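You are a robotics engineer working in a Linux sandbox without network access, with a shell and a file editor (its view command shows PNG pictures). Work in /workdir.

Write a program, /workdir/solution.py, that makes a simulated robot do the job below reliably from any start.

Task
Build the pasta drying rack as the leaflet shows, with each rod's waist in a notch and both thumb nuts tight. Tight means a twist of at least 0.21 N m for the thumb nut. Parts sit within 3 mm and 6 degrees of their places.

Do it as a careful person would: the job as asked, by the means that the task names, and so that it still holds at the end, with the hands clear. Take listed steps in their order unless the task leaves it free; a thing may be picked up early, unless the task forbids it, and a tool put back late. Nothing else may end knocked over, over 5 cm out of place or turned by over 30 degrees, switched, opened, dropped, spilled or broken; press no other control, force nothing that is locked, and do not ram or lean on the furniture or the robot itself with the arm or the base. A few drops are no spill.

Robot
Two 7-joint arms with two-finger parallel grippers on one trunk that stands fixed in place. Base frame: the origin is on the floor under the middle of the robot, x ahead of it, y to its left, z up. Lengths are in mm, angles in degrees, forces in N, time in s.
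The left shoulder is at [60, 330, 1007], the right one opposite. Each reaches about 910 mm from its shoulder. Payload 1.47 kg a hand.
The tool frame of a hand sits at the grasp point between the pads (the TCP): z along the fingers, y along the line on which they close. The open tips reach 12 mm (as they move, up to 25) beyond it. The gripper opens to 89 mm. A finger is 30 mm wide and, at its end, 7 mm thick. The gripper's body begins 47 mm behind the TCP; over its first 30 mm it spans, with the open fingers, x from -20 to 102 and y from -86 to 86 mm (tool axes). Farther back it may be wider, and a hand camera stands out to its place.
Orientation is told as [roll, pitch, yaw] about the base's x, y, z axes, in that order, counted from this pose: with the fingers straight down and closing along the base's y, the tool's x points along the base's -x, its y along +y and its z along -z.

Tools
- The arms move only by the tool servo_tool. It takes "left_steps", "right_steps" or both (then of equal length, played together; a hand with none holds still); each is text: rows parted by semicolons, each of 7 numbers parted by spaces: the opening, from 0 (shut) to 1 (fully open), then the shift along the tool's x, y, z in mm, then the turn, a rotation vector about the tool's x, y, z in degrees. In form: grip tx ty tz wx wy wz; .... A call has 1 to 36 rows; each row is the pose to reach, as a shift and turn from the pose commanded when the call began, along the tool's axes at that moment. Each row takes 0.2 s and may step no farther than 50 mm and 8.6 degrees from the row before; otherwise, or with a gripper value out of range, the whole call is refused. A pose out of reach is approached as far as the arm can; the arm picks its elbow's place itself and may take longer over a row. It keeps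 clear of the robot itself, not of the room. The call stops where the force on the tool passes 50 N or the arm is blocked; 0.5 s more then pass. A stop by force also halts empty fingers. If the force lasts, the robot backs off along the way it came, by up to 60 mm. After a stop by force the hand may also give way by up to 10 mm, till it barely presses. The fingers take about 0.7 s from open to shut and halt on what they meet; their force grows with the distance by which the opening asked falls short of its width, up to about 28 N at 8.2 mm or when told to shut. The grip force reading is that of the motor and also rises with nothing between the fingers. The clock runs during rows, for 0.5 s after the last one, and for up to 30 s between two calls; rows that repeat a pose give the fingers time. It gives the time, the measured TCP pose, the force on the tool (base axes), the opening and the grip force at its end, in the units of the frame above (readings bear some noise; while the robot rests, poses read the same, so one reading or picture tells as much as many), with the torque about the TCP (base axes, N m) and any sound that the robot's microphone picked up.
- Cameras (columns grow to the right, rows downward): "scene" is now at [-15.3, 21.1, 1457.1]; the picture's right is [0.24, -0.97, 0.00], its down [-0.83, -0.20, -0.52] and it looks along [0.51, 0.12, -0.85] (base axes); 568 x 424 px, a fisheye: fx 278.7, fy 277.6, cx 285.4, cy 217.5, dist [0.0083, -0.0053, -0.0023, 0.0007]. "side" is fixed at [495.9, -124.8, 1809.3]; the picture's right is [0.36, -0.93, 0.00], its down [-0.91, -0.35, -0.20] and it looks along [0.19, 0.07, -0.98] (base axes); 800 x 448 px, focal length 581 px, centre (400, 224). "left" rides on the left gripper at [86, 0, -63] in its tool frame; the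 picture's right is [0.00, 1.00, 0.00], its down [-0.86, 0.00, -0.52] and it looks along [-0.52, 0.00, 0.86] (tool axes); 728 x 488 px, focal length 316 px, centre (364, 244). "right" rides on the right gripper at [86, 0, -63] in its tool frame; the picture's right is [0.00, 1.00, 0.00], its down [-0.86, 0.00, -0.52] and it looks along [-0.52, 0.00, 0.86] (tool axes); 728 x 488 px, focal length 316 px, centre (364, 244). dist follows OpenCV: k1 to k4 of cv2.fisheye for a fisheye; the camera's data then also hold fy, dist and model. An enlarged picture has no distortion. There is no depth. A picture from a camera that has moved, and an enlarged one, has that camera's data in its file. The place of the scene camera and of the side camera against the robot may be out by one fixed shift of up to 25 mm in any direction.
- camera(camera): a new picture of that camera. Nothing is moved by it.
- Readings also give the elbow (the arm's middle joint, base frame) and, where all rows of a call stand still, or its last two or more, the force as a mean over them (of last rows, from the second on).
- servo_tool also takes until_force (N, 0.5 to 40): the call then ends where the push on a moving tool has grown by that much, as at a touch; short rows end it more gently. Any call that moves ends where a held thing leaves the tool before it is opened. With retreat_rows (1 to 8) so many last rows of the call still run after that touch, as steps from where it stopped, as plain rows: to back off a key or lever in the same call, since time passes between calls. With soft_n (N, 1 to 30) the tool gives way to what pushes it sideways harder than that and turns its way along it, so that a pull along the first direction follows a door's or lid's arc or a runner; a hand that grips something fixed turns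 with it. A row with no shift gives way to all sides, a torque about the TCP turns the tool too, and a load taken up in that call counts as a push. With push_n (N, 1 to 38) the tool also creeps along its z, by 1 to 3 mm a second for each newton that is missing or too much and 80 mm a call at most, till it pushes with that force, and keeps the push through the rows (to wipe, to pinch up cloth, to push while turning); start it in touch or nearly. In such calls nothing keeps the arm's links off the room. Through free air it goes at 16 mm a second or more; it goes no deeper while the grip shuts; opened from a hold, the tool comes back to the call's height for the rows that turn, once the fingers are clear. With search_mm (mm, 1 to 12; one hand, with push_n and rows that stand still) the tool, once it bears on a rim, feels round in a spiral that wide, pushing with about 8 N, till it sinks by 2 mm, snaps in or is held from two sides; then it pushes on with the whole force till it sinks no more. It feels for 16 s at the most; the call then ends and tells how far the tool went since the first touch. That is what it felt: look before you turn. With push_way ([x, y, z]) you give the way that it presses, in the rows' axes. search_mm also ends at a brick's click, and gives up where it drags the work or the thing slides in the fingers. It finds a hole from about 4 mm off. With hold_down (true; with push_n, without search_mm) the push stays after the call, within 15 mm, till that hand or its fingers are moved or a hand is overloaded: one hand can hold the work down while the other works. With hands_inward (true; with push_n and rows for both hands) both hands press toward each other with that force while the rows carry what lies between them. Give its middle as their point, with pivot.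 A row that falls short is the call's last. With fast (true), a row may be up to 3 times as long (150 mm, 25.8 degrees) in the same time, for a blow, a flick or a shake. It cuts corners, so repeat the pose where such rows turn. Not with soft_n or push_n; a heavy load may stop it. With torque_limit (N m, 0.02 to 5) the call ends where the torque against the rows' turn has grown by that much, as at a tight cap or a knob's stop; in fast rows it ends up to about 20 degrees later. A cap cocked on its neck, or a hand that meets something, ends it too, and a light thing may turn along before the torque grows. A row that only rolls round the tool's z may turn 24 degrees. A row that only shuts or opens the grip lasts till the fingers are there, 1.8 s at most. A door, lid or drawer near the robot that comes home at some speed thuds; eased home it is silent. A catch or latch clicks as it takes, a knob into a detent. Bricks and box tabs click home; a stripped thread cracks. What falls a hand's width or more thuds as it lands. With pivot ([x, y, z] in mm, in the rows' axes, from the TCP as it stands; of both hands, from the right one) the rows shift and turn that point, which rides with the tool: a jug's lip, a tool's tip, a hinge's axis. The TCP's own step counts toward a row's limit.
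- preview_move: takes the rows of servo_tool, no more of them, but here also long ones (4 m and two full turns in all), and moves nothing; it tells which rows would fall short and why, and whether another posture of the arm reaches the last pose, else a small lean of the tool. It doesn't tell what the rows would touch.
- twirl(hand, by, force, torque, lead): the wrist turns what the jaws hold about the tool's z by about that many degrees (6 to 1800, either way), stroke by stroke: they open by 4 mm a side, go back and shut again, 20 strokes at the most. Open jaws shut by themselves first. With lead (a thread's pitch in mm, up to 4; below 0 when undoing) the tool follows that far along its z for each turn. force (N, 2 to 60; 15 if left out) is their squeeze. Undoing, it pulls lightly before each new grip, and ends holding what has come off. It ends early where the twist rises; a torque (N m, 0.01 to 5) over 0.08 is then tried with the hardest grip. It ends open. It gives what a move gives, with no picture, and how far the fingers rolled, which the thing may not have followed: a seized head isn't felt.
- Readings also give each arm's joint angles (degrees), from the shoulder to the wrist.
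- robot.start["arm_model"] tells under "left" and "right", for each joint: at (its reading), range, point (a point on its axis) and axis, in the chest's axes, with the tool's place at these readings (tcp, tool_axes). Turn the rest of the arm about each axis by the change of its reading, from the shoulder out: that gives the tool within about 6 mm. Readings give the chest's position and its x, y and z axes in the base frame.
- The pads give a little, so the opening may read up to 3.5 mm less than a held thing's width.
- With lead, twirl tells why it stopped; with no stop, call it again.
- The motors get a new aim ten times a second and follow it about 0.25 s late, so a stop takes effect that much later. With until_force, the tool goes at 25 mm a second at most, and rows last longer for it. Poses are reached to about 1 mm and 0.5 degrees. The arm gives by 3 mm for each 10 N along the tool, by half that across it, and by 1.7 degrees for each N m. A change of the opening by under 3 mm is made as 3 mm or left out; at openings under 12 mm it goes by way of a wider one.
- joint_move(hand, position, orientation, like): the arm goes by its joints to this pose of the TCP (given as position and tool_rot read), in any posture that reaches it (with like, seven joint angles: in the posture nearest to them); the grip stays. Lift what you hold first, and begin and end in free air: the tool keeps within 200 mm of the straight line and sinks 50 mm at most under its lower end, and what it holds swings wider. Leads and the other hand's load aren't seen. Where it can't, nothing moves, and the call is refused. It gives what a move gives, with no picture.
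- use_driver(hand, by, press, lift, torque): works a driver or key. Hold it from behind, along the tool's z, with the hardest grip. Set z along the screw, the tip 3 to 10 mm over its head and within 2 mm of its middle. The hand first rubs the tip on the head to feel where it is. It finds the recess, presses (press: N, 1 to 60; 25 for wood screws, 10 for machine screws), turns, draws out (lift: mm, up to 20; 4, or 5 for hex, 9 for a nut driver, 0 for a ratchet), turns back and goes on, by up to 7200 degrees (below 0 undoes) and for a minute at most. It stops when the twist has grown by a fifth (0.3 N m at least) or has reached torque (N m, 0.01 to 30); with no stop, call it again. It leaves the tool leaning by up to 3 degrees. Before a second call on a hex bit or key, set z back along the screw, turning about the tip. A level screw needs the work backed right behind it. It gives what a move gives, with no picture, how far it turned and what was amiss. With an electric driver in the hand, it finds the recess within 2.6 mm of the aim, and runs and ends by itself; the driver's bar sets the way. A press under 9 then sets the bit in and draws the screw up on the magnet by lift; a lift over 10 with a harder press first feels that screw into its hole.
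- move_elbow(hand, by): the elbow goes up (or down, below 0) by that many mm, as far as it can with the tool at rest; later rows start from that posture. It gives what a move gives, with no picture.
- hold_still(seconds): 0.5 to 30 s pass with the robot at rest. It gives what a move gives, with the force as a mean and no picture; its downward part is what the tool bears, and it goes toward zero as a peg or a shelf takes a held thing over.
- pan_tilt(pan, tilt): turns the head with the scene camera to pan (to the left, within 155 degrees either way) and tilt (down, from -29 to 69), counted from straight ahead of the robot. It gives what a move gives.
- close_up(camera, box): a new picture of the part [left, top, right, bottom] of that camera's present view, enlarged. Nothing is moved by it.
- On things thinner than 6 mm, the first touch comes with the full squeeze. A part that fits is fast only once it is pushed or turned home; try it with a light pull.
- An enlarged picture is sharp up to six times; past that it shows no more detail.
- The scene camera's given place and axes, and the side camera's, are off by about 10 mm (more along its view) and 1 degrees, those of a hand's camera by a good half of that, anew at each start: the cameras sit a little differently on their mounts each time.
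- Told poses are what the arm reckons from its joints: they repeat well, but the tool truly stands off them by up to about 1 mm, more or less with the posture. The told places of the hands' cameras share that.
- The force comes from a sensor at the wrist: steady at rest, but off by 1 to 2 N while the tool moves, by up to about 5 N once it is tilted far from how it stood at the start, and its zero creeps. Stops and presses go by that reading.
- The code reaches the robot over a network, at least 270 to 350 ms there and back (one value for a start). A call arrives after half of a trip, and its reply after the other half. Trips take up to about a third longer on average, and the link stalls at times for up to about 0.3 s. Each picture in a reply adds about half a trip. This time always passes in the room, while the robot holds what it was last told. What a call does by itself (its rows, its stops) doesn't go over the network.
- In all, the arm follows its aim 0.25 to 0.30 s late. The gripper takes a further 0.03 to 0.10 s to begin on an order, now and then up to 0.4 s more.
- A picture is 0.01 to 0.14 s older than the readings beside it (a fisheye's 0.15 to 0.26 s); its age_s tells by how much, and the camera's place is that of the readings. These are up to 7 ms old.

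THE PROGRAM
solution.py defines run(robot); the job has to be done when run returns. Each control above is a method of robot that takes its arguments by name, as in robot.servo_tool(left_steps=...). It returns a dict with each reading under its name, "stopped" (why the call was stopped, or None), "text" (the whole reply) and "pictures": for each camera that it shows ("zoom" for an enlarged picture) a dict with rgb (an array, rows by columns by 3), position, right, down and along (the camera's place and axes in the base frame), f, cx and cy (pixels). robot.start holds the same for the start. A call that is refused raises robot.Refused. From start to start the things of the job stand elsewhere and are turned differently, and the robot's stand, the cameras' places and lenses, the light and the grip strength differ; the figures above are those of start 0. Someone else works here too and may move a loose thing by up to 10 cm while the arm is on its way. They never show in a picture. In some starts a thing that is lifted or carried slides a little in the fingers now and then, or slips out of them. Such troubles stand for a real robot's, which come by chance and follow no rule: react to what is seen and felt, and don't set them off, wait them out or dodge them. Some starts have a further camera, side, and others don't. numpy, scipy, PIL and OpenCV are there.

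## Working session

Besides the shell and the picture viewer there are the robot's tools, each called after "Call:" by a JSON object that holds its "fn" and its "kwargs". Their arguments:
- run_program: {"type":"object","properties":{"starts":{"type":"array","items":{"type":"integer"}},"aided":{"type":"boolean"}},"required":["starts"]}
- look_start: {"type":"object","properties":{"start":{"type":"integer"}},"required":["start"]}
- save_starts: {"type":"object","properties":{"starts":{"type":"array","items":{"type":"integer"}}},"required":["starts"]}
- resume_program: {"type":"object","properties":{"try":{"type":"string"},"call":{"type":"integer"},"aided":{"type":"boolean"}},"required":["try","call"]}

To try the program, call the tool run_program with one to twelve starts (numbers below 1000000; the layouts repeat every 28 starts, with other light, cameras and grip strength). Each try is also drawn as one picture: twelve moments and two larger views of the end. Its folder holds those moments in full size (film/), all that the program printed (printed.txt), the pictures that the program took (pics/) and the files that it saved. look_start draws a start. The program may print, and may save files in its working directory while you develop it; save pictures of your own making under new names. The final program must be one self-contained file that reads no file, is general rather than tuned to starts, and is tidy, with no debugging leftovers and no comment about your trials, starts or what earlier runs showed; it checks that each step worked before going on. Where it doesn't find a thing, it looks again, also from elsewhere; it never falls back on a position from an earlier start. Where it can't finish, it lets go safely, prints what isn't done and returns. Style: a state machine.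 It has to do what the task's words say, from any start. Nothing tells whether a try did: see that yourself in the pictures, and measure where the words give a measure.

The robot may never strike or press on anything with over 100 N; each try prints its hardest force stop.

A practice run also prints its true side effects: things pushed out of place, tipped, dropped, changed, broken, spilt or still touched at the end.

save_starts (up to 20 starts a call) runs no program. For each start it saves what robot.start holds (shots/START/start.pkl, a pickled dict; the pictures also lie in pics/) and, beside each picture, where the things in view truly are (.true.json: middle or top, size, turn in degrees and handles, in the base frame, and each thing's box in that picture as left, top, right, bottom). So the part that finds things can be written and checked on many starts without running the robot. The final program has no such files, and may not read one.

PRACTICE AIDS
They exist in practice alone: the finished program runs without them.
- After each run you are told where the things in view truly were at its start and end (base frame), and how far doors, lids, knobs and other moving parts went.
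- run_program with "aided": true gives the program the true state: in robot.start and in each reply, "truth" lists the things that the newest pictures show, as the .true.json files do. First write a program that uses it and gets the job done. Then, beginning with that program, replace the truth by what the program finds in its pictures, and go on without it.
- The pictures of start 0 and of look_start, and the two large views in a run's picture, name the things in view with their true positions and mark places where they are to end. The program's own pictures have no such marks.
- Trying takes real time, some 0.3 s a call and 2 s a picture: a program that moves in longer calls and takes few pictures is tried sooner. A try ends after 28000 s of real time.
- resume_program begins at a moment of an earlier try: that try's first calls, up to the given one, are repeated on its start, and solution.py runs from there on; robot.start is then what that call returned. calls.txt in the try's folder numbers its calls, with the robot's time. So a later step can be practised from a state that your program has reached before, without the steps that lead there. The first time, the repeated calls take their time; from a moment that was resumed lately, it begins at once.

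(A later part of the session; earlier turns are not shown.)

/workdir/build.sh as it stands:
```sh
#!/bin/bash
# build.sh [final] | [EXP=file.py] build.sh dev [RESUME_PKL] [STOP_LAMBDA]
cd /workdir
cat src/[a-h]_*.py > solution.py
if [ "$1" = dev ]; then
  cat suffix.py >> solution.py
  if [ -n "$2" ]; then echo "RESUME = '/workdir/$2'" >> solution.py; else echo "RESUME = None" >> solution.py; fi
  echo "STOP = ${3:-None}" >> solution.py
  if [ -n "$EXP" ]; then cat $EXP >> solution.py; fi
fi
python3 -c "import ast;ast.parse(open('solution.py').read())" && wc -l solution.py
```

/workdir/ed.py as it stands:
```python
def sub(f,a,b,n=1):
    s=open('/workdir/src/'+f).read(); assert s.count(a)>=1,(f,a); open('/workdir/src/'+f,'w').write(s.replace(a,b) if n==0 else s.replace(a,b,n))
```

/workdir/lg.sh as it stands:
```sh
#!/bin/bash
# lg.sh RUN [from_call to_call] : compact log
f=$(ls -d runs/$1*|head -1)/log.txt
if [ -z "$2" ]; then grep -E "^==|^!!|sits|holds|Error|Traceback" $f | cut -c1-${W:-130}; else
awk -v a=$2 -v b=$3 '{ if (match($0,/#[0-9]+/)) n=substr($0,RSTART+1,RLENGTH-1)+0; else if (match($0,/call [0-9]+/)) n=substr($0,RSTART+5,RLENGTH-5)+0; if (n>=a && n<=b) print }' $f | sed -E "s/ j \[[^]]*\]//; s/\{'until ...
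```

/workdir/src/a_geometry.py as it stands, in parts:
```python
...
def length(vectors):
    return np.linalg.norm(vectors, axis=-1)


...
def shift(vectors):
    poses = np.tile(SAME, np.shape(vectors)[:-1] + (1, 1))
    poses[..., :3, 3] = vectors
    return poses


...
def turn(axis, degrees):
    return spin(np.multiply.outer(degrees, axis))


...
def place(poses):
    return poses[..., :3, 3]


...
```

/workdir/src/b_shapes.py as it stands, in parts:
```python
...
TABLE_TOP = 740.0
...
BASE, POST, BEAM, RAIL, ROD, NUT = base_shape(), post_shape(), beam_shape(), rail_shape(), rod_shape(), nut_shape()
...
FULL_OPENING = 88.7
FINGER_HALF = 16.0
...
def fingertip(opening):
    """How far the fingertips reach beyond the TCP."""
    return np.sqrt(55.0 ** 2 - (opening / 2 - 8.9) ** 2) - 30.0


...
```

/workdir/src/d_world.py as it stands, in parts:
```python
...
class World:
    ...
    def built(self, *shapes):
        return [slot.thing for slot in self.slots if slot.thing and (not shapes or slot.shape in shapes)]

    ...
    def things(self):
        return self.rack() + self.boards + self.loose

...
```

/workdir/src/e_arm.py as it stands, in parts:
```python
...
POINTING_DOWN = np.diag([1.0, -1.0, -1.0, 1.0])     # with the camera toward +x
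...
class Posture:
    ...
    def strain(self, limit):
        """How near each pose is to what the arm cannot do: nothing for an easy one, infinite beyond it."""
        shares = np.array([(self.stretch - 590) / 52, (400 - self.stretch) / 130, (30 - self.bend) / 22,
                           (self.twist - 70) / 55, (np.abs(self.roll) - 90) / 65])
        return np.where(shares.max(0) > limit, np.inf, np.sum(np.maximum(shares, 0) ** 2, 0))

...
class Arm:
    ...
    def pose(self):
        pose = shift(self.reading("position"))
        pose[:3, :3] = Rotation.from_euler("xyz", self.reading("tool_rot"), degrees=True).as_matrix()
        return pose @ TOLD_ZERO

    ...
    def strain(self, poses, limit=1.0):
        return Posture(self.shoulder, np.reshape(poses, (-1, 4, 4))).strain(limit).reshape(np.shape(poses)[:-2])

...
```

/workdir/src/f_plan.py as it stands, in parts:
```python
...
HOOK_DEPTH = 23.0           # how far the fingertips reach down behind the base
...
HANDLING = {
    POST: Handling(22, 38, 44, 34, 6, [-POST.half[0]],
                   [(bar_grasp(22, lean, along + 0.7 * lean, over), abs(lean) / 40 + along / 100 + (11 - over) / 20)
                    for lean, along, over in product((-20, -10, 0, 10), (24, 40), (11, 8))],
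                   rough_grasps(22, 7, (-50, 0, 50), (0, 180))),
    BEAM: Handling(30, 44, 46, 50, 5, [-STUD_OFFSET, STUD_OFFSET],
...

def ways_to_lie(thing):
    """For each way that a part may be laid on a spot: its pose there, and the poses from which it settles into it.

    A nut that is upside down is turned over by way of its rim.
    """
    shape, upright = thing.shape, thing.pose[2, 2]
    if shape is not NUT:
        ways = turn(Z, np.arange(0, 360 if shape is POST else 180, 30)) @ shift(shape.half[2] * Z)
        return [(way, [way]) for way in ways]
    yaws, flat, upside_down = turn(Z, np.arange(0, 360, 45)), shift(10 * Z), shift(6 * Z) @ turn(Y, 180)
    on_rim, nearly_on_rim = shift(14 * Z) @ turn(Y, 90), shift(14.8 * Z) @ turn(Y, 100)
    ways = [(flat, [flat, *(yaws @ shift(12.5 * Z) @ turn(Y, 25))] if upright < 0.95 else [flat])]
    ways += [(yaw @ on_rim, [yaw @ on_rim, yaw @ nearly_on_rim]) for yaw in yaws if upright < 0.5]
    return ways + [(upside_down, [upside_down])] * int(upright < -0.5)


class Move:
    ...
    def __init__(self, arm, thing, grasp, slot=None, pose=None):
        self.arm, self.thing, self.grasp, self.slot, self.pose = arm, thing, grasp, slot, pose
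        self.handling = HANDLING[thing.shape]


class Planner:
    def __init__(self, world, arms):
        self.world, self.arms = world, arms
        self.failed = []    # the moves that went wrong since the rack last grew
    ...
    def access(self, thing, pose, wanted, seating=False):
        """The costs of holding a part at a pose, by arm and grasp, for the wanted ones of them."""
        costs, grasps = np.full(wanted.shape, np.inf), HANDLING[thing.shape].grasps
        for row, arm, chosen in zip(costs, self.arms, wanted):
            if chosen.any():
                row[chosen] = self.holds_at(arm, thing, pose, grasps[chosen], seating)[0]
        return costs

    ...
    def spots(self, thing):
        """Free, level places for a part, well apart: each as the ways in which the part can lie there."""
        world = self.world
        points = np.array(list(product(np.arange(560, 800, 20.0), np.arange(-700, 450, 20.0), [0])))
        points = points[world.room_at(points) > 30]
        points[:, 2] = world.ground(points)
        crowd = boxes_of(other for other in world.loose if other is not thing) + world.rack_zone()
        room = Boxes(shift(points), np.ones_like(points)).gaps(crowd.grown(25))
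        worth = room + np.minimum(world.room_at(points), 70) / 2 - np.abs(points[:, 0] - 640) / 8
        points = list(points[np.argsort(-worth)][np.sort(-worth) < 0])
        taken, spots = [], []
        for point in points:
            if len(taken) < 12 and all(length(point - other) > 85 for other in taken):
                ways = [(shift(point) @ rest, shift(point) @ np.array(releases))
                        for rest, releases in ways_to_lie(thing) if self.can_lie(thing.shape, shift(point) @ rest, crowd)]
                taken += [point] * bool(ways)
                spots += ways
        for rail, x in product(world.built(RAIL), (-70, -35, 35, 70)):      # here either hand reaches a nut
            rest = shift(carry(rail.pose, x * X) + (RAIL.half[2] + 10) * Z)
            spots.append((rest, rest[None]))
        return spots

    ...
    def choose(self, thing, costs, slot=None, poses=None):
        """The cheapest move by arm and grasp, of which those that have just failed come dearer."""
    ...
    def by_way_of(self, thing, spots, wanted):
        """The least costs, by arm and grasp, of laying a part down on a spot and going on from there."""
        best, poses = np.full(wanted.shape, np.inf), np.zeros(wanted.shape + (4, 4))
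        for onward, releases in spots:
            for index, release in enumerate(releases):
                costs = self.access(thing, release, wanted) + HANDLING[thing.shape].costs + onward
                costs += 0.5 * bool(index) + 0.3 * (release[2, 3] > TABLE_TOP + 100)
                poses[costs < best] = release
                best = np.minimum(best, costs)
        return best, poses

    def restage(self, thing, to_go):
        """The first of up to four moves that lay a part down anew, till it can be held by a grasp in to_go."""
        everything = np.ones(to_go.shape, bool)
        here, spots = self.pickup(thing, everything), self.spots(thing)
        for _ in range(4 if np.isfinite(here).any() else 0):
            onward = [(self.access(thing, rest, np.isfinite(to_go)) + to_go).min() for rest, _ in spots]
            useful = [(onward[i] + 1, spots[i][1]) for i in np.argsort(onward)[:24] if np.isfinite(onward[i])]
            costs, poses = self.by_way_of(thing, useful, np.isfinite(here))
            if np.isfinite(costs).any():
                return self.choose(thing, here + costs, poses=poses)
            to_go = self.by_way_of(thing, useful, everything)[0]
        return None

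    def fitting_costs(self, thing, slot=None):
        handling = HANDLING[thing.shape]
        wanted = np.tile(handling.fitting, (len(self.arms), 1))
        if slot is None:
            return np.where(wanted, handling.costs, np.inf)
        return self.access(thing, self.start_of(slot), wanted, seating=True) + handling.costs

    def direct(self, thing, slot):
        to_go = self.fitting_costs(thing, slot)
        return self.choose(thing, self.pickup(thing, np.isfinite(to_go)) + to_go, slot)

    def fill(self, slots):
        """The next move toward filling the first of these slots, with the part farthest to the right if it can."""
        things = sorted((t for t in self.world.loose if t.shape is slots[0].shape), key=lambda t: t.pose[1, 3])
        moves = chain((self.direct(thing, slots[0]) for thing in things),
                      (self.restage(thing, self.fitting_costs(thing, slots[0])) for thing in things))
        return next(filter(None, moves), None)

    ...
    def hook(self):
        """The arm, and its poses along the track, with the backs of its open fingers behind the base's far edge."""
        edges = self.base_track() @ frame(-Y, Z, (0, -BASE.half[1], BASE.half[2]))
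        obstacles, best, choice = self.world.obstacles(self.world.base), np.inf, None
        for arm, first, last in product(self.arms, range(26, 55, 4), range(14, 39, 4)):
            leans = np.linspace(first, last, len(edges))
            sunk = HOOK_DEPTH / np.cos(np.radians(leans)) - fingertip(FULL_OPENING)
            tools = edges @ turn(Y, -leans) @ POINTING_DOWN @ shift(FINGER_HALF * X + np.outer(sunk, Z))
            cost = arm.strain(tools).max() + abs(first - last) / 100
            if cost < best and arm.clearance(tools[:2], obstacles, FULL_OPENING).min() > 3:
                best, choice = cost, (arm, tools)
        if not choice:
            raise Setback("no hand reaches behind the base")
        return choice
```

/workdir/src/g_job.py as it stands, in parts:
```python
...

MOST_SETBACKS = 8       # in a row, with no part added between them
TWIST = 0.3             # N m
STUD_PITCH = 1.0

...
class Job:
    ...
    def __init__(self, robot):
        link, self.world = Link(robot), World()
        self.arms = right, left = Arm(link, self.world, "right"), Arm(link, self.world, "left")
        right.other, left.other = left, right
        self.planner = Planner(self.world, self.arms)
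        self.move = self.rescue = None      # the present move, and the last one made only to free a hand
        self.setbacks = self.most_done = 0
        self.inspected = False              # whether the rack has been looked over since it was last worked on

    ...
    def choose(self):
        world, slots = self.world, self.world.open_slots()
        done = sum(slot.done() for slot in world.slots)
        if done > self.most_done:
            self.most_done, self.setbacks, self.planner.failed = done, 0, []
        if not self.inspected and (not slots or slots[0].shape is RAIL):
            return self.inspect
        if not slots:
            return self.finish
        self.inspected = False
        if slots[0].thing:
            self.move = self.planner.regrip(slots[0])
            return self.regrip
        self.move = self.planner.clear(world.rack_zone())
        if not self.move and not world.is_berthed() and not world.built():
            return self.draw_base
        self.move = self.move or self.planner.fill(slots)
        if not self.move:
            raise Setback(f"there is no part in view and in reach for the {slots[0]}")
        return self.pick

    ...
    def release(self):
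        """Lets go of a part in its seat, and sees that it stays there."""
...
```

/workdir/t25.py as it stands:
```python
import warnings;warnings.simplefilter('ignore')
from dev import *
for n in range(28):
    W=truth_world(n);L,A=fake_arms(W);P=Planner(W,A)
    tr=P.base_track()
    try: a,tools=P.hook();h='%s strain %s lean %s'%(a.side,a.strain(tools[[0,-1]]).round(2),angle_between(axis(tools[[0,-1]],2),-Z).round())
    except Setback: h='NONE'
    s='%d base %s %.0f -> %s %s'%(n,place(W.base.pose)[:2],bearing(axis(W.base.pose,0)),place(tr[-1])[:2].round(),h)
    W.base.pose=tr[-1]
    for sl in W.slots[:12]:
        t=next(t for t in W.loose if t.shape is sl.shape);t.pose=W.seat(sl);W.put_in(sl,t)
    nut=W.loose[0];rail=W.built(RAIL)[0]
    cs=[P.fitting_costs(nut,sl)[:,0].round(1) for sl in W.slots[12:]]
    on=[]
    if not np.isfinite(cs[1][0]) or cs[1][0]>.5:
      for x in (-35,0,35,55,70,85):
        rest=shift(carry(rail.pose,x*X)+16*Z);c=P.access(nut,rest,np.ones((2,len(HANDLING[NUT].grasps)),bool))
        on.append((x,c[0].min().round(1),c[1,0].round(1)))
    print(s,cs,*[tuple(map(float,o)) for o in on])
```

```bash
cd /workdir && python3 - <<'EOF'
from ed import sub
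sub('f_plan.py','''        for arm, first, last in product(self.arms, range(26, 55, 4), range(14, 39, 4)):
            leans = np.linspace(first, last, len(edges))
            sunk = HOOK_DEPTH / np.cos(np.radians(leans)) - fingertip(FULL_OPENING)
            tools = edges @ turn(Y, -leans) @ POINTING_DOWN @ shift(FINGER_HALF * X + np.outer(sunk, Z))
            cost = arm.strain(tools).max() + abs(first - last) / 100
''','''        for arm, first, last, aside, less in product(self.arms, range(26, 51, 4), range(14, 39, 4), (0, 15, 30), (0, 5)):
            leans = np.linspace(first, last, len(edges))
            sunk = (HOOK_DEPTH - np.linspace(less, 0, len(edges))) / np.cos(np.radians(leans)) - fingertip(FULL_OPENING)
            tools = (edges @ shift(arm.sign * aside * Y) @ turn(Y, -leans) @ POINTING_DOWN
                     @ shift(FINGER_HALF * X + np.outer(sunk, Z)))
            cost = arm.strain(tools).max() + abs(first - last) / 100 + aside / 80 + less / 15
''')
sub('f_plan.py','''        for rail, x in product(world.built(RAIL), (-70, -35, 35, 70)):      # here either hand reaches a nut
''','''        for rail, x in product(world.built(RAIL), (-72, 72) if lies_ready(thing) else ()):      # in both hands' reach
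''')
sub('f_plan.py''','''0.3 * (release[2, 3] > TABLE_TOP + 100)''','''0.8 * (release[2, 3] > TABLE_TOP + 100)''')
sub('f_plan.py','''def ways_to_lie(thing):''','''def lies_ready(thing):
    """A nut goes onto its stud only from lying flat, collar down."""
    return thing.shape is not NUT or thing.pose[2, 2] > 0.995


def ways_to_lie(thing):''')
sub('f_plan.py','''        moves = chain((self.direct(thing, slots[0]) for thing in things),
                      (self.restage(thing, self.fitting_costs(thing, slots[0])) for thing in things))
''','''        ready = list(filter(lies_ready, things))
        moves = chain((self.direct(thing, slots[0]) for thing in ready),
                      (self.restage(thing, self.fitting_costs(thing, slots[0])) for thing in ready),
                      (self.restage(thing, self.fitting_costs(thing)) for thing in things if thing not in ready))
''')
EOF
python3 t25.py | cut -d'[' -f1-5 | grep -E "^(0|9|21|24|27|4) " ; (timeout 500 python3 t12.py 0 9 26 19 11 16 > t12a.out 2>&1 & timeout 500 python3 t12.py 8 10 18 24 27 > t12b.out 2>&1; wait; cat t12a.out t12b.out | sed 's/Rpo g8 0.0.1.4 Rpo g8 0.0.1.0//; s/(to [a-z]* [0-9]* rows 0s)//g')
```

```text
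0 base [762. -49.] 89 -> [596. -49.] right strain [1.11 0.49] lean [46. 38.] 
4 base [ 768. -174.] 86 -> [ 596. -174.] right strain [0.56 0.44] lean [34. 22.] 
9 base [746. -55.] 86 -> [596. -55.] right strain [0.69 0.58] lean [42. 38.] 
21 base [766. -92.] 86 -> [596. -92.] right strain [0.86 0.87] lean [42. 38.] 
24 base [778. -52.] 86 -> [596. -52.] right strain [1.17 0.79] lean [50. 38.] 
27 base [774. -60.] 91 -> [596. -60.] right strain [1.2  0.94] lean [46. 38.] 
0 16s   (carry rod 23 rows 2s) [R nut g97 0.1/0.0->[ 640. -600.  750.] up1.0 1s] Rnu g0 0.0/0.0 [R nut g131 0.2/0.3->[ 680. -600.  752.] up0.9 2s] (carry nut 35 rows 1s) [R nut g117 0.2/0.3->[640. 220. 762.] up1.0 2s] Lnu g0 0.0/0.0
9 12s   Rnu g0 0.0/0.0 (carry nut 34 rows 1s) [R nut g125 0.5/0.4->[660. 200. 762.] up1.0 2s] Lnu g0 0.0/0.0
26 31s [R post g23 0.0/0.3->[ 740. -320.  751.] up1.0 4s] Rpo g9 0.1/1.1 Rpo g14 0.3/0.7  (carry beam 27 rows 2s)  Rnu g0 0.1/0.0 [R nut g29 0.9/0.3->[ 640. -580.  767.] up-0.2 13s]  (carry nut 34 rows 2s) [R nut g121 0.0/0.2->[640. 100. 764.] up0.9 4s] [L nut g0 0.0/0.0->[640.   0. 762.] up1.0 2s] Rnu g0 0.0/0.0
19 11s [R nut g0 0.0/0.0->[ 640. -620.  750.] up1.0 2s]   Rnu g0 0.0/0.0 (carry nut 35 rows 1s) [R nut g117 0.1/0.5->[660. 220. 762.] up1.0 2s] Lnu g0 0.0/0.0
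11 15s Rpo g8 0.0/1.1 (carry post 35 rows 0s) Rpo g8 0.0/0.8 [R nut g107 0.1/0.1->[ 640. -540.  762.] up1.0 1s] Rnu g0 0.0/0.0 [R nut g97 0.2/0.0->[640.  20. 762.] up1.0 5s] [R nut g97 0.0/0.0->[ 640. -600.  762.] up1.0 2s] Rnu g0 0.0/0.0
16 11s Rpo g8 0.2/1.4 Rpo g8 0.0/1.0  [R nut g117 0.4/0.3->[ 660. -540.  762.] up1.0 1s] Rnu g0 0.0/0.0 [R nut g97 0.2/0.0->[ 660. -460.  762.] up1.0 5s] Rnu g0 0.0/0.2
8 27s [R post g23 0.0/0.3->[ 740. -300.  751.] up1.0 5s] Rpo g9 0.2/1.1 [R post g23 0.0/0.3->[ 740. -300.  751.] up1.0 4s] Rpo g9 0.2/0.7   (carry nut 37 rows 1s) [R nut g125 0.1/0.5->[640. 180. 762.] up1.0 2s] [L nut g0 0.0/0.0->[640.  40. 762.] up1.0 2s] Rnu g0 0.3/0.0 (carry nut 34 rows 1s) [R nut g97 0.2/0.0->[640.  80. 762.] up1.0 5s] Rnu g0 1.1/0.0
10 14s Rpo g8 0.1/1.3 Rpo g8 0.0/1.0   (carry nut 31 rows 2s) [R nut g125 0.1/0.3->[680. 120. 762.] up1.0 3s] (carry nut 36 rows 0s) [R nut g125 0.3/0.5->[ 640. -660.  750.] up1.0 1s] Rnu g0 0.0/0.0 (carry nut 35 rows 0s) [R nut g141 0.6/0.4->[640. 120. 764.] up0.9 2s] Lnu g0 0.0/0.2
18 13s   Rnu g0 0.0/0.0 [R nut g97 0.1/0.0->[ 640. -580.  750.] up1.0 5s] [R nut g97 0.0/0.0->[596.  22. 993.] up1.0 1s] Lnu g0 0.3/0.0
24 9s   Rnu g0 0.0/0.0 (carry nut 34 rows 0s) [R nut g117 0.1/0.4->[640. 180. 762.] up1.0 1s] Lnu g0 0.0/0.0
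27 7s Rpo g8 0.0/1.3 Rpo g8 0.0/1.0  Rnu g0 0.6/0.0 [R nut g219 0.9/0.0->[595.  12. 993.] up1.0 0s] Lnu g0 0.4/0.0
```

```bash
cd /workdir && python3 - <<'EOF'
from ed import sub
sub('f_plan.py','''        for rail, x in product(world.built(RAIL), (-72, 72) if lies_ready(thing) else ()):      # in both hands' reach
''','''        for rail, x in product(world.built(RAIL), (-72, 72)):       # where one hand can leave a nut for the other
''')
sub('f_plan.py','''0.8 * (release[2, 3] > TABLE_TOP + 100)''','''length(place(release) - place(thing.pose)) / 600''')
sub('f_plan.py','''        ready = list(filter(lies_ready, things))
        moves = chain((self.direct(thing, slots[0]) for thing in ready),
                      (self.restage(thing, self.fitting_costs(thing, slots[0])) for thing in ready),
                      (self.restage(thing, self.fitting_costs(thing)) for thing in things if thing not in ready))
''','''        things.sort(key=lies_ready, reverse=True)
        moves = chain((self.direct(thing, slots[0]) for thing in things if lies_ready(thing)),
                      (self.restage(thing, self.fitting_costs(thing, slots[0])) for thing in things))
''')
sub('f_plan.py','''        for _ in range(4 if np.isfinite(here).any() else 0):
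''','''        least, move = np.inf, None
        for further in range(4 if np.isfinite(here).any() else 0):
''')
sub('f_plan.py','''            costs, poses = self.by_way_of(thing, useful, np.isfinite(here))
            if np.isfinite(costs).any():
                return self.choose(thing, here + costs, poses=poses)
            to_go = self.by_way_of(thing, useful, everything)[0]
        return None
''','''            safe = [spot for spot in useful if lies_ready(thing) or spot[1][0, 2, 3] < TABLE_TOP + 100]
            costs, poses = self.by_way_of(thing, safe, np.isfinite(here))
            if (here + costs).min() < least:
                least, move = (here + costs).min(), self.choose(thing, here + costs, poses=poses)
            if least < 4.5 + 1.5 * further:
                break
            to_go = self.by_way_of(thing, useful, everything)[0]
        return move
''')
sub('g_job.py','''MOST_SETBACKS = 8       # in a row, with no part added between them
''','''MOST_SETBACKS = 8       # in a row, with no part added between them
MOST_MOVES = 16         # likewise
''')
sub('g_job.py','''self.setbacks = self.most_done = 0''','''self.setbacks = self.moves = self.most_done = 0''')
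sub('g_job.py','''            self.most_done, self.setbacks, self.planner.failed = done, 0, []
''','''            self.most_done, self.setbacks, self.moves, self.planner.failed = done, 0, 0, []
''')
sub('g_job.py','''        if not slots:
            return self.finish
        self.inspected = False
''','''        if not slots or self.moves == MOST_MOVES:
            return self.finish
        self.inspected, self.moves = False, self.moves + 1
''')
EOF
(timeout 500 python3 t12.py 0 9 26 19 11 16 > t12a.out 2>&1 & timeout 500 python3 t12.py 8 10 18 24 27 > t12b.out 2>&1; wait; cat t12a.out t12b.out | sed 's/Rpo g8 0.0.1.4 Rpo g8 0.0.1.0//; s/([a-z]* [a-z]* [0-9]* rows [012]s)//g')
```

```text
0 183s   [R nut g97 0.1/0.0->[ 640. -600.  750.] up1.0 1s] Rnu g0 0.0/0.0  [R nut g40 0.0/0.0->[ 700. -460.  766.] up0.0 13s] [R nut g42 0.0/0.0->[ 700. -460.  766.] up0.0 13s] [R nut g42 0.0/0.0->[ 700. -460.  766.] up0.0 12s] [R nut g42 0.0/0.0->[ 700. -460.  766.] up0.0 11s] [R nut g42 0.0/0.0->[ 700. -460.  766.] up0.0 12s] [R nut g42 0.0/0.0->[ 700. -460.  766.] up0.0 11s] [R nut g42 0.0/0.0->[ 700. -460.  766.] up0.0 11s] [R nut g42 0.0/0.0->[ 700. -460.  766.] up0.0 10s] [R nut g42 0.0/0.0->[ 700. -460.  766.] up0.0 12s] [R nut g42 0.0/0.0->[ 700. -460.  766.] up0.0 11s] [R nut g42 0.0/0.0->[ 700. -460.  766.] up0.0 11s] [R nut g42 0.0/0.0->[ 700. -460.  766.] up0.0 11s] [R nut g42 0.0/0.0->[ 700. -460.  766.] up0.0 11s] [R nut g42 0.0/0.0->[ 700. -460.  766.] up0.0 12s] [R nut g42 0.0/0.0->[ 700. -460.  766.] up0.0 11s]
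9 9s   Rnu g0 0.0/0.0 [R nut g97 0.0/0.0->[596.  17. 993.] up1.0 1s] Lnu g0 0.4/0.0
26 43s [R post g23 0.0/0.3->[ 740. -320.  751.] up1.0 2s] Rpo g9 0.1/1.1 Rpo g14 0.3/0.7   Rnu g0 0.1/0.0 [R nut g29 0.9/0.3->[ 640. -580.  767.] up-0.2 32s]  [R nut g121 0.0/0.2->[ 720. -500.  764.] up0.9 1s] Rnu g0 0.2/0.0
19 10s [R nut g0 0.0/0.0->[ 580. -460.  762.] up1.0 2s]   Rnu g0 0.0/0.0 [R nut g97 0.0/0.0->[596.  22. 993.] up1.0 1s] Lnu g0 0.3/0.0
11 14s Rpo g8 0.0/1.1  Rpo g8 0.0/0.8 [R nut g107 0.1/0.1->[ 640. -540.  762.] up1.0 1s] Rnu g0 0.0/0.0 [R nut g97 0.2/0.0->[ 640. -600.  762.] up1.0 3s] Rnu g0 0.0/0.0
16 9s Rpo g8 0.2/1.4 Rpo g8 0.0/1.0  [R nut g117 0.4/0.3->[ 660. -540.  762.] up1.0 1s] Rnu g0 0.0/0.0 [R nut g97 0.2/0.0->[ 660. -560.  762.] up1.0 3s] Rnu g0 0.0/0.2
8 16s [R post g23 0.0/0.3->[ 740. -300.  751.] up1.0 2s] Rpo g9 0.2/1.1 [R post g23 0.0/0.3->[ 740. -300.  751.] up1.0 2s] Rpo g9 0.2/0.7    [R nut g125 0.1/0.4->[ 700. -520.  762.] up1.0 1s] Rnu g0 0.0/0.0 [R nut g97 0.2/0.0->[ 640. -660.  762.] up1.0 3s] Rnu g0 0.0/0.0
10 8s Rpo g8 0.1/1.3 Rpo g8 0.0/1.0   [R nut g125 0.1/0.5->[ 640. -660.  750.] up1.0 1s] Rnu g0 0.0/0.0  [R nut g141 0.6/0.4->[ 720. -480.  764.] up0.9 1s] Rnu g0 0.1/0.7
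18 10s   Rnu g0 0.0/0.0  [R nut g127 0.0/0.6->[660. 220. 762.] up1.0 3s] Lnu g0 0.0/0.0
24 8s   Rnu g0 0.0/0.0 [R nut g97 0.0/0.0->[596.  20. 993.] up1.0 1s] Lnu g0 0.3/0.0
27 13s Rpo g8 0.0/1.3 Rpo g8 0.0/1.0  Rnu g0 0.6/0.0 [R nut g219 0.9/0.0->[595.  12. 993.] up1.0 7s] Lnu g0 0.4/0.0
```

```bash
cd /workdir && python3 - <<'EOF'
from ed import sub
sub('f_plan.py','''            safe = [spot for spot in useful if lies_ready(thing) or spot[1][0, 2, 3] < TABLE_TOP + 100]
            costs, poses = self.by_way_of(thing, safe, np.isfinite(here))
''','''            costs, poses = self.by_way_of(thing, useful, np.isfinite(here))
''')
sub('f_plan.py','''        for onward, releases in spots:
            for index, release in enumerate(releases):
                costs = self.access(thing, release, wanted) + HANDLING[thing.shape].costs + onward
''','''        handling = HANDLING[thing.shape]
        for onward, releases in spots:
            suitable = (handling.grasps[:, 2, 2] < -0.95) | (releases[0, 2, 3] < TABLE_TOP + 100)
            for index, release in enumerate(releases):
                costs = self.access(thing, release, wanted & suitable) + handling.costs + onward
''')
EOF
(timeout 500 python3 t12.py 0 9 26  > t12a.out 2>&1 & timeout 500 python3 t12.py 8 10 18 24 27 > t12b.out 2>&1; wait; cat t12a.out t12b.out | sed 's/Rpo g8 0.0.1.4 Rpo g8 0.0.1.0//; s/([a-z]* [a-z]* [0-9]* rows [012]s)//g' | cut -c1-330); ./build.sh dev "" "lambda job,name: job.setbacks>=4"
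```

```text
0 22s    [R nut g97 0.1/0.0->[ 640. -600.  750.] up1.0 1s] Rnu g0 0.0/0.0 [R nut g131 0.2/0.3->[ 680. -600.  752.] up0.9 9s] [R nut g97 0.0/0.0->[597.  23. 993.] up1.0 1s] Lnu g0 0.3/0.0
9 9s   Rnu g0 0.0/0.0 [R nut g97 0.0/0.0->[596.  17. 993.] up1.0 1s] Lnu g0 0.4/0.0
26 50s [R post g23 0.0/0.3->[ 740. -320.  751.] up1.0 3s] Rpo g9 0.1/1.1 Rpo g14 0.3/0.7    Rnu g0 0.1/0.0 [R nut g29 0.9/0.0->[ 640. -580.  767.] up-0.2 33s]  [R nut g131 0.0/0.3->[ 720. -500.  764.] up0.9 1s] Rnu g0 0.2/0.0
8 19s [R post g23 0.0/0.3->[ 740. -300.  751.] up1.0 3s] Rpo g9 0.2/1.1 [R post g23 0.0/0.3->[ 740. -300.  751.] up1.0 3s] Rpo g9 0.2/0.7    [R nut g125 0.1/0.4->[ 700. -520.  762.] up1.0 1s] Rnu g0 0.0/0.0 [R nut g97 0.2/0.0->[ 640. -660.  762.] up1.0 5s] Rnu g0 0.0/0.0
10 9s Rpo g8 0.1/1.3 Rpo g8 0.0/1.0   [R nut g125 0.1/0.5->[ 640. -660.  750.] up1.0 1s] Rnu g0 0.0/0.0  [R nut g141 0.6/0.4->[ 720. -480.  764.] up0.9 1s] Rnu g0 0.1/0.7
18 7s   Rnu g0 0.0/0.0 [R nut g97 0.1/0.0->[596.  22. 993.] up1.0 1s] Lnu g0 0.3/0.0
24 7s   Rnu g0 0.0/0.0 [R nut g97 0.0/0.0->[596.  20. 993.] up1.0 1s] Lnu g0 0.3/0.0
27 16s Rpo g8 0.0/1.3 Rpo g8 0.0/1.0  Rnu g0 0.6/0.0 [R nut g219 0.9/0.1->[ 740. -520.  750.] up1.0 9s] [R nut g97 0.0/0.0->[595.  12. 993.] up1.0 1s] Lnu g0 0.4/0.0
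2119 solution.py
```

Call:
{"fn": "run_program", "kwargs": {"starts": [0,8,26,24,19,10], "aided": true}}

```text
start 0: the program ran to its end; ended at 270 s after 142 calls; force stops 0; side effects: none; picture: runs/019_start0/film.png
truly, at the start (base frame, mm): pasta rack base middle [762.0, -49.0, 754.0], turned -91.0 degrees; square post middle [707.0, -358.0, 771.0], turned -90.0 degrees; square post middle [707.0, -408.0, 771.0], turned -90.0 degrees; notched beam middle [705.0, -246.0, 770.0], turned 0.0 degrees; clamp rail middle [705.0, -304.0, 766.0], turned 0.0 degrees; drying rod middle [675.0, 369.0, 768.0], turned -82.0 degrees; drying rod middle [679.0, 338.0, 768.0], turned -82.0 degrees; drying rod middle [683.0, 308.0, 768.0], turned -82.0 degrees; drying rod middle [688.0, 277.0, 768.0], turned -82.0 degrees; drying rod middle [692.0, 246.0, 768.0], turned -82.0 degrees; drying rod middle [696.0, 215.0, 768.0], turned -82.0 degrees; drying rod middle [700.0, 185.0, 768.0], turned -82.0 degrees; drying rod middle [704.0, 154.0, 768.0], turned -82.0 degrees; thumb nut middle [696.0, -493.0, 753.0], turned -1.0 degrees; thumb nut middle [776.0, -511.0, 748.0], turned 28.0 degrees; rack rod board middle [690.0, 261.0, 754.0], turned -82.0 degrees
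truly, at the end (base frame, mm): pasta rack base middle [762.0, -49.0, 754.0], turned -91.0 degrees; square post middle [707.0, -358.0, 771.0], turned -90.0 degrees; square post middle [707.0, -408.0, 771.0], turned -90.0 degrees; notched beam middle [705.0, -246.0, 770.0], turned 0.0 degrees; clamp rail middle [705.0, -304.0, 766.0], turned 0.0 degrees; drying rod middle [675.0, 369.0, 768.0], turned -82.0 degrees; drying rod middle [679.0, 338.0, 768.0], turned -82.0 degrees; drying rod middle [683.0, 308.0, 768.0], turned -82.0 degrees; drying rod middle [688.0, 277.0, 768.0], turned -82.0 degrees; drying rod middle [692.0, 246.0, 768.0], turned -82.0 degrees; drying rod middle [696.0, 215.0, 768.0], turned -82.0 degrees; drying rod middle [700.0, 185.0, 768.0], turned -82.0 degrees; drying rod middle [704.0, 154.0, 768.0], turned -82.0 degrees; thumb nut middle [696.0, -493.0, 753.0], turned -1.0 degrees; thumb nut middle [776.0, -511.0, 748.0], turned 28.0 degrees
Setback in draw_base: the right arm finds no way.
Setback in draw_base: the right arm finds no way.
Setback in draw_base: the right arm finds no way.
Setback in draw_base: the right arm finds no way.
calls 142 real 406

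start 8: the program ran to its end; ended at 197 s after 104 calls; force stops 0; side effects: none; picture: runs/019_start8/film.png
truly, at the start (base frame, mm): pasta rack base middle [734.0, -250.0, 754.0], turned -86.0 degrees; square post middle [728.0, -565.0, 771.0], turned -92.0 degrees; square post middle [726.0, -615.0, 771.0], turned -92.0 degrees; notched beam middle [730.0, -453.0, 770.0], turned -2.0 degrees; clamp rail middle [728.0, -511.0, 766.0], turned -2.0 degrees; drying rod middle [673.0, 197.0, 768.0], turned -84.0 degrees; drying rod middle [677.0, 166.0, 768.0], turned -84.0 degrees; drying rod middle [680.0, 135.0, 768.0], turned -84.0 degrees; drying rod middle [684.0, 104.0, 768.0], turned -84.0 degrees; drying rod middle [687.0, 73.0, 768.0], turned -84.0 degrees; drying rod middle [691.0, 43.0, 768.0], turned -84.0 degrees; drying rod middle [694.0, 12.0, 768.0], turned -84.0 degrees; drying rod middle [697.0, -19.0, 768.0], turned -84.0 degrees; thumb nut middle [750.0, -701.0, 750.0], turned 122.0 degrees; thumb nut middle [591.0, -693.0, 750.0], turned -109.0 degrees; rack rod board middle [685.0, 89.0, 754.0], turned -84.0 degrees
truly, at the end (base frame, mm): pasta rack base middle [808.0, -239.0, 754.0], turned -86.0 degrees; square post middle [728.0, -565.0, 771.0], turned -92.0 degrees; square post middle [726.0, -615.0, 771.0], turned -92.0 degrees; notched beam middle [730.0, -453.0, 770.0], turned -2.0 degrees; clamp rail middle [728.0, -511.0, 766.0], turned -2.0 degrees; drying rod middle [673.0, 197.0, 768.0], turned -84.0 degrees; drying rod middle [677.0, 166.0, 768.0], turned -84.0 degrees; drying rod middle [680.0, 135.0, 768.0], turned -84.0 degrees; drying rod middle [684.0, 104.0, 768.0], turned -84.0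 degrees; drying rod middle [687.0, 73.0, 768.0], turned -84.0 degrees; drying rod middle [691.0, 43.0, 768.0], turned -84.0 degrees; drying rod middle [694.0, 12.0, 768.0], turned -84.0 degrees; drying rod middle [697.0, -19.0, 768.0], turned -84.0 degrees; thumb nut middle [750.0, -701.0, 750.0], turned 122.0 degrees; thumb nut middle [591.0, -693.0, 750.0], turned -109.0 degrees; rack rod board middle [685.0, 89.0, 754.0], turned -84.0 degrees
Setback in draw_base: something is in the way behind the base.
Setback in draw_base: no hand reaches behind the base.
Setback in draw_base: no hand reaches behind the base.
Setback in draw_base: no hand reaches behind the base.
calls 104 real 312

start 26: the program ran to its end; ended at 1648 s after 1020 calls; force stops 0; side effects: none; picture: runs/019_start26/film.png
truly, at the start (base frame, mm): pasta rack base middle [745.0, -243.0, 754.0], turned -91.0 degrees; square post middle [727.0, -572.0, 771.0], turned -93.0 degrees; square post middle [725.0, -622.0, 771.0], turned -93.0 degrees; notched beam middle [730.0, -460.0, 770.0], turned -3.0 degrees; clamp rail middle [727.0, -518.0, 766.0], turned -3.0 degrees; drying rod middle [687.0, 196.0, 768.0], turned -88.0 degrees; drying rod middle [688.0, 165.0, 768.0], turned -88.0 degrees; drying rod middle [689.0, 134.0, 768.0], turned -88.0 degrees; drying rod middle [690.0, 103.0, 768.0], turned -88.0 degrees; drying rod middle [691.0, 72.0, 768.0], turned -88.0 degrees; drying rod middle [692.0, 41.0, 768.0], turned -88.0 degrees; drying rod middle [693.0, 10.0, 768.0], turned -88.0 degrees; drying rod middle [694.0, -21.0, 768.0], turned -88.0 degrees; thumb nut middle [790.0, -734.0, 748.0], turned 124.0 degrees; thumb nut middle [570.0, -700.0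, 748.0], turned 161.0 degrees
truly, at the end (base frame, mm): pasta rack base middle [607.0, -242.0, 754.0], turned -91.0 degrees; square post middle [606.0, -360.0, 868.0], turned -1.0 degrees; square post middle [608.0, -124.0, 868.0], turned -1.0 degrees; notched beam middle [607.0, -243.0, 961.0], turned 89.0 degrees; clamp rail middle [608.0, -241.0, 977.0], turned 89.0 degrees; drying rod middle [609.0, -148.0, 966.0], turned -91.0 degrees; drying rod middle [609.0, -176.0, 966.0], turned -91.0 degrees; drying rod middle [608.0, -202.0, 966.0], turned -91.0 degrees; drying rod middle [608.0, -229.0, 966.0], turned -91.0 degrees; drying rod middle [608.0, -257.0, 966.0], turned -91.0 degrees; drying rod middle [607.0, -284.0, 966.0], turned -91.0 degrees; drying rod middle [607.0, -311.0, 966.0], turned -90.0 degrees; drying rod middle [606.0, -337.0, 966.0], turned -91.0 degrees; thumb nut middle [790.0, -734.0, 748.0], turned 124.0 degrees; thumb nut middle [570.0, -700.0, 748.0], turned 161.0 degrees; rack frame board middle [724.0, -563.0, 750.0], turned -93.0 degrees
Setback in pick: the beam slipped out of the fingers.
Setback in pick: the rod slipped out of the fingers.
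Setback in insert: the rod keeps sliding in the fingers.
Setback in insert: the rod keeps sliding in the fingers.
Setback in insert: the rod keeps sliding in the fingers.
Setback in insert: the rod slipped out of the fingers.
Setback in pick: the rod slipped out of the fingers.
Setback in pick: the nut is not where it was seen.
Setback in pick: the nut is not where it was seen.
Setback in pick: the nut is not where it was seen.
Setback in pick: the nut is not where it was seen.
calls 1020 real 2013

start 24: the program ran to its end; ended at 293 s after 142 calls; force stops 0; side effects: none; picture: runs/019_start24/film.png
truly, at the start (base frame, mm): pasta rack base middle [778.0, -52.0, 754.0], turned -94.0 degrees; square post middle [707.0, -358.0, 771.0], turned -90.0 degrees; square post middle [707.0, -408.0, 771.0], turned -90.0 degrees; notched beam middle [705.0, -246.0, 770.0], turned 0.0 degrees; clamp rail middle [705.0, -304.0, 766.0], turned 0.0 degrees; drying rod middle [714.0, 384.0, 768.0], turned -99.0 degrees; drying rod middle [709.0, 353.0, 768.0], turned -99.0 degrees; drying rod middle [705.0, 323.0, 768.0], turned -99.0 degrees; drying rod middle [700.0, 292.0, 768.0], turned -99.0 degrees; drying rod middle [695.0, 261.0, 768.0], turned -99.0 degrees; drying rod middle [690.0, 231.0, 768.0], turned -99.0 degrees; drying rod middle [686.0, 200.0, 768.0], turned -99.0 degrees; drying rod middle [681.0, 170.0, 768.0], turned -99.0 degrees; thumb nut middle [769.0, -513.0, 748.0], turned -104.0 degrees; thumb nut middle [620.0, -517.0, 748.0], turned 125.0 degrees; rack rod board middle [698.0, 277.0, 754.0], turned -99.0 degrees
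truly, at the end (base frame, mm): pasta rack base middle [778.0, -52.0, 754.0], turned -94.0 degrees; square post middle [707.0, -358.0, 771.0], turned -90.0 degrees; square post middle [707.0, -408.0, 771.0], turned -90.0 degrees; notched beam middle [705.0, -246.0, 770.0], turned 0.0 degrees; clamp rail middle [705.0, -304.0, 766.0], turned 0.0 degrees; drying rod middle [714.0, 384.0, 768.0], turned -99.0 degrees; drying rod middle [709.0, 353.0, 768.0], turned -99.0 degrees; drying rod middle [705.0, 323.0, 768.0], turned -99.0 degrees; drying rod middle [700.0, 292.0, 768.0], turned -99.0 degrees; drying rod middle [695.0, 261.0, 768.0], turned -99.0 degrees; drying rod middle [690.0, 231.0, 768.0], turned -99.0 degrees; drying rod middle [686.0, 200.0, 768.0], turned -99.0 degrees; drying rod middle [681.0, 170.0, 768.0], turned -99.0 degrees; thumb nut middle [769.0, -513.0, 748.0], turned -104.0 degrees; thumb nut middle [620.0, -517.0, 748.0], turned 125.0 degrees
Setback in draw_base: the right arm finds no way.
Setback in draw_base: the right arm finds no way.
Setback in draw_base: the right arm finds no way.
Setback in draw_base: the right arm finds no way.
calls 142 real 421

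start 19: the program ran to its end; ended at 240 s after 135 calls; force stops 0; side effects: none; picture: runs/019_start19/film.png
truly, at the start (base frame, mm): pasta rack base middle [734.0, -50.0, 754.0], turned -84.0 degrees; square post middle [697.0, -369.0, 771.0], turned -94.0 degrees; square post middle [693.0, -419.0, 771.0], turned -94.0 degrees; notched beam middle [701.0, -257.0, 770.0], turned -4.0 degrees; clamp rail middle [698.0, -315.0, 766.0], turned -4.0 degrees; drying rod middle [703.0, 375.0, 768.0], turned -88.0 degrees; drying rod middle [704.0, 345.0, 768.0], turned -88.0 degrees; drying rod middle [705.0, 314.0, 768.0], turned -88.0 degrees; drying rod middle [706.0, 283.0, 768.0], turned -88.0 degrees; drying rod middle [707.0, 252.0, 768.0], turned -88.0 degrees; drying rod middle [708.0, 221.0, 768.0], turned -88.0 degrees; drying rod middle [710.0, 190.0, 768.0], turned -88.0 degrees; drying rod middle [711.0, 159.0, 768.0], turned -88.0 degrees; thumb nut middle [559.0, -162.0, 748.0], turned -18.0 degrees; thumb nut middle [751.0, -546.0, 748.0], turned -67.0 degrees; rack rod board middle [707.0, 267.0, 754.0], turned -88.0 degrees
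truly, at the end (base frame, mm): pasta rack base middle [821.0, -21.0, 754.0], turned -83.0 degrees; square post middle [697.0, -369.0, 771.0], turned -94.0 degrees; square post middle [693.0, -419.0, 771.0], turned -94.0 degrees; notched beam middle [701.0, -257.0, 770.0], turned -4.0 degrees; clamp rail middle [698.0, -315.0, 766.0], turned -4.0 degrees; drying rod middle [703.0, 375.0, 768.0], turned -88.0 degrees; drying rod middle [704.0, 345.0, 768.0], turned -88.0 degrees; drying rod middle [705.0, 314.0, 768.0], turned -88.0 degrees; drying rod middle [706.0, 283.0, 768.0], turned -88.0 degrees; drying rod middle [707.0, 252.0, 768.0], turned -88.0 degrees; drying rod middle [708.0, 221.0, 768.0], turned -88.0 degrees; drying rod middle [710.0, 190.0, 768.0], turned -88.0 degrees; drying rod middle [711.0, 159.0, 768.0], turned -88.0 degrees; thumb nut middle [578.0, -460.0, 760.0], turned -23.0 degrees; thumb nut middle [751.0, -546.0, 748.0], turned -67.0 degrees; rack rod board middle [707.0, 267.0, 754.0], turned -88.0 degrees
Setback in draw_base: something is in the way behind the base.
Setback in draw_base: no hand reaches behind the base.
Setback in draw_base: no hand reaches behind the base.
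Setback in draw_base: no hand reaches behind the base.
calls 135 real 384

start 10: the program ran to its end; ended at 1687 s after 832 calls; force stops 0; side effects: none; picture: runs/019_start10/film.png
truly, at the start (base frame, mm): pasta rack base middle [751.0, -97.0, 754.0], turned -88.0 degrees; square post middle [705.0, -424.0, 771.0], turned -78.0 degrees; square post middle [715.0, -473.0, 771.0], turned -78.0 degrees; notched beam middle [678.0, -315.0, 770.0], turned 12.0 degrees; clamp rail middle [691.0, -372.0, 766.0], turned 12.0 degrees; drying rod middle [697.0, 319.0, 768.0], turned -94.0 degrees; drying rod middle [695.0, 288.0, 768.0], turned -94.0 degrees; drying rod middle [693.0, 257.0, 768.0], turned -94.0 degrees; drying rod middle [691.0, 226.0, 768.0], turned -94.0 degrees; drying rod middle [688.0, 195.0, 768.0], turned -94.0 degrees; drying rod middle [686.0, 165.0, 768.0], turned -94.0 degrees; drying rod middle [684.0, 134.0, 768.0], turned -94.0 degrees; drying rod middle [682.0, 103.0, 768.0], turned -94.0 degrees; thumb nut middle [538.0, -468.0, 753.0], turned -85.0 degrees; thumb nut middle [831.0, -532.0, 751.0], turned -111.0 degrees
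truly, at the end (base frame, mm): pasta rack base middle [603.0, -98.0, 754.0], turned -89.0 degrees; square post middle [605.0, -216.0, 868.0], turned -1.0 degrees; square post middle [602.0, 20.0, 868.0], turned -1.0 degrees; notched beam middle [603.0, -97.0, 961.0], turned 91.0 degrees; clamp rail middle [603.0, -97.0, 977.0], turned 91.0 degrees; drying rod middle [601.0, -3.0, 966.0], turned -88.0 degrees; drying rod middle [601.0, -30.0, 966.0], turned -89.0 degrees; drying rod middle [602.0, -57.0, 966.0], turned -89.0 degrees; drying rod middle [602.0, -84.0, 966.0], turned -89.0 degrees; drying rod middle [602.0, -111.0, 966.0], turned -88.0 degrees; drying rod middle [603.0, -138.0, 966.0], turned -88.0 degrees; drying rod middle [603.0, -165.0, 966.0], turned -88.0 degrees; drying rod middle [603.0, -192.0, 966.0], turned -88.0 degrees; thumb nut middle [602.0, 20.0, 991.0], turned -88.0 degrees; thumb nut middle [605.0, -216.0, 991.0], turned -134.0 degrees; rack rod board middle [689.0, 211.0, 754.0], turned -94.0 degrees
Setback in insert: the rod keeps sliding in the fingers.
Setback in pick: the rod slipped out of the fingers.
Setback in set_down: the nut does not show in the fingers as it should.
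Setback in set_down: the nut does not show in the fingers as it should.
Setback in pick: the nut is not where it was seen.
Setback in set_down: the nut does not show in the fingers as it should.
Setback in set_down: the nut does not show in the fingers as it should.
Setback in tighten: the left nut did not run down tight.
Setback in regrip: the left arm finds no place to look from.
calls 832 real 2403
```

```bash
cd /workdir; W=260 ./lg.sh 019_start0 28 48 | grep -v -E "picture|^ (rod|post|beam|rail|nut|frame|base)"; echo; W=200 ./lg.sh 019_start10 28 52 | grep -v -E "picture|^ (rod|post|beam|rail|nut|frame|base)"
```

```text
 #28 servo r n15 [746.6,-108.4,928.8] [0.2,15.0,160.2] F [-0.4,-0.3,0.2] w 88.7 t62 
 #32 servo r n4 [668.3,-159.8,901.1] [-10.7,10.8,156.0] F [-0.2,0.1,-0.4] w 88.7 t66 
 rack [('base',[1.0,-0.2,-0.5])] like [0.98] base [762.5 -48.9 754.7] 89.43 tips []
 #36 servo r n14 [419.6,-539.7,1060.7] [-0.1,14.9,160.1] F [0.3,-0.1,0.0] w 88.7 t72 
 #37 joint r n1 [419.6,-539.8,1059.8] [-0.1,14.8,160.1] F [-0.1,-0.1,-0.2] w 88.7 t74 
!! SETBACK the right arm finds no way
== recover call 37 real 126 
== survey call 37 real 126 
 #39 servo r n7 [582.3,-619.8,1002.2] [0.0,31.1,179.9] F [0.0,-0.3,0.1] w 88.7 t77 
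 #43 servo r n7 [642.9,-398.3,1001.9] [0.0,31.2,179.9] F [-0.1,-0.6,-0.1] w 88.7 t81 
 #47 servo r n7 [582.7,-178.6,1000.8] [0.0,31.2,180.0] F [-0.2,-0.5,-0.1] w 88.7 t85 

 #28 servo r n14 [675.9,-135.8,933.6] [0.3,15.0,160.3] F [0.3,-0.4,0.5] w 88.9 t67 
 #32 servo r n4 [740.9,-215.0,894.7] [0.3,15.0,160.3] F [0.4,-0.6,0.9] w 88.9 t72 
 rack [('base',[0.5,-0.0,-0.3])] like [0.96] base [751.7 -97.2 754.7] 92.55 tips []
 #36 servo r n8 [863.2,-92.5,819.5] [0.1,34.0,-177.5] F [0.0,0.1,0.8] w 88.9 t78 
 #37 servo r n14 uf5 [863.0,-93.3,763.5] [0.1,33.9,-177.6] F [-0.4,0.1,0.4] w 88.9 t82 
 #38 servo r n4 [849.2,-92.6,763.4] [0.1,33.9,-177.5] F [-0.3,-0.1,0.8] w 88.9 t85 
 #39 servo r n21 [696.2,-96.6,768.4] [-0.2,30.7,-179.4] F [5.9,0.3,3.6] w 88.9 t90 
 #40 servo r n6 [714.3,-96.1,763.9] [-0.1,30.1,-179.3] F [-0.1,-0.2,0.4] w 88.9 t92 
 #41 servo r n6 [713.8,-97.1,818.7] [-0.1,30.1,-179.3] F [-0.4,-0.1,0.6] w 88.9 t94 
 #43 servo r n6 [558.5,-97.7,927.1] [-0.1,30.1,-179.4] F [-0.3,-0.3,0.6] w 88.9 t97 
 #47 servo r n5 [443.0,-43.9,895.2] [-0.1,30.1,-179.3] F [-0.3,-0.2,0.4] w 88.9 t101 
 rack [('base',[8.0,-0.5,0.1])] like [0.97] base [604. -97.6 754.8] 90.63 tips []
== choose call 49 real 161 
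== pick call 49 real 161 right post -> left post g8
 #51 servo r n14 [719.8,-471.9,862.1] [0.0,-0.1,-167.6] F [-0.2,-0.1,0.9] w 88.9 t108 
 #52 servo r n2 [719.8,-471.6,862.1] [0.0,-0.1,-167.6] F [0.0,0.0,0.6] w 38.0 t110 
```

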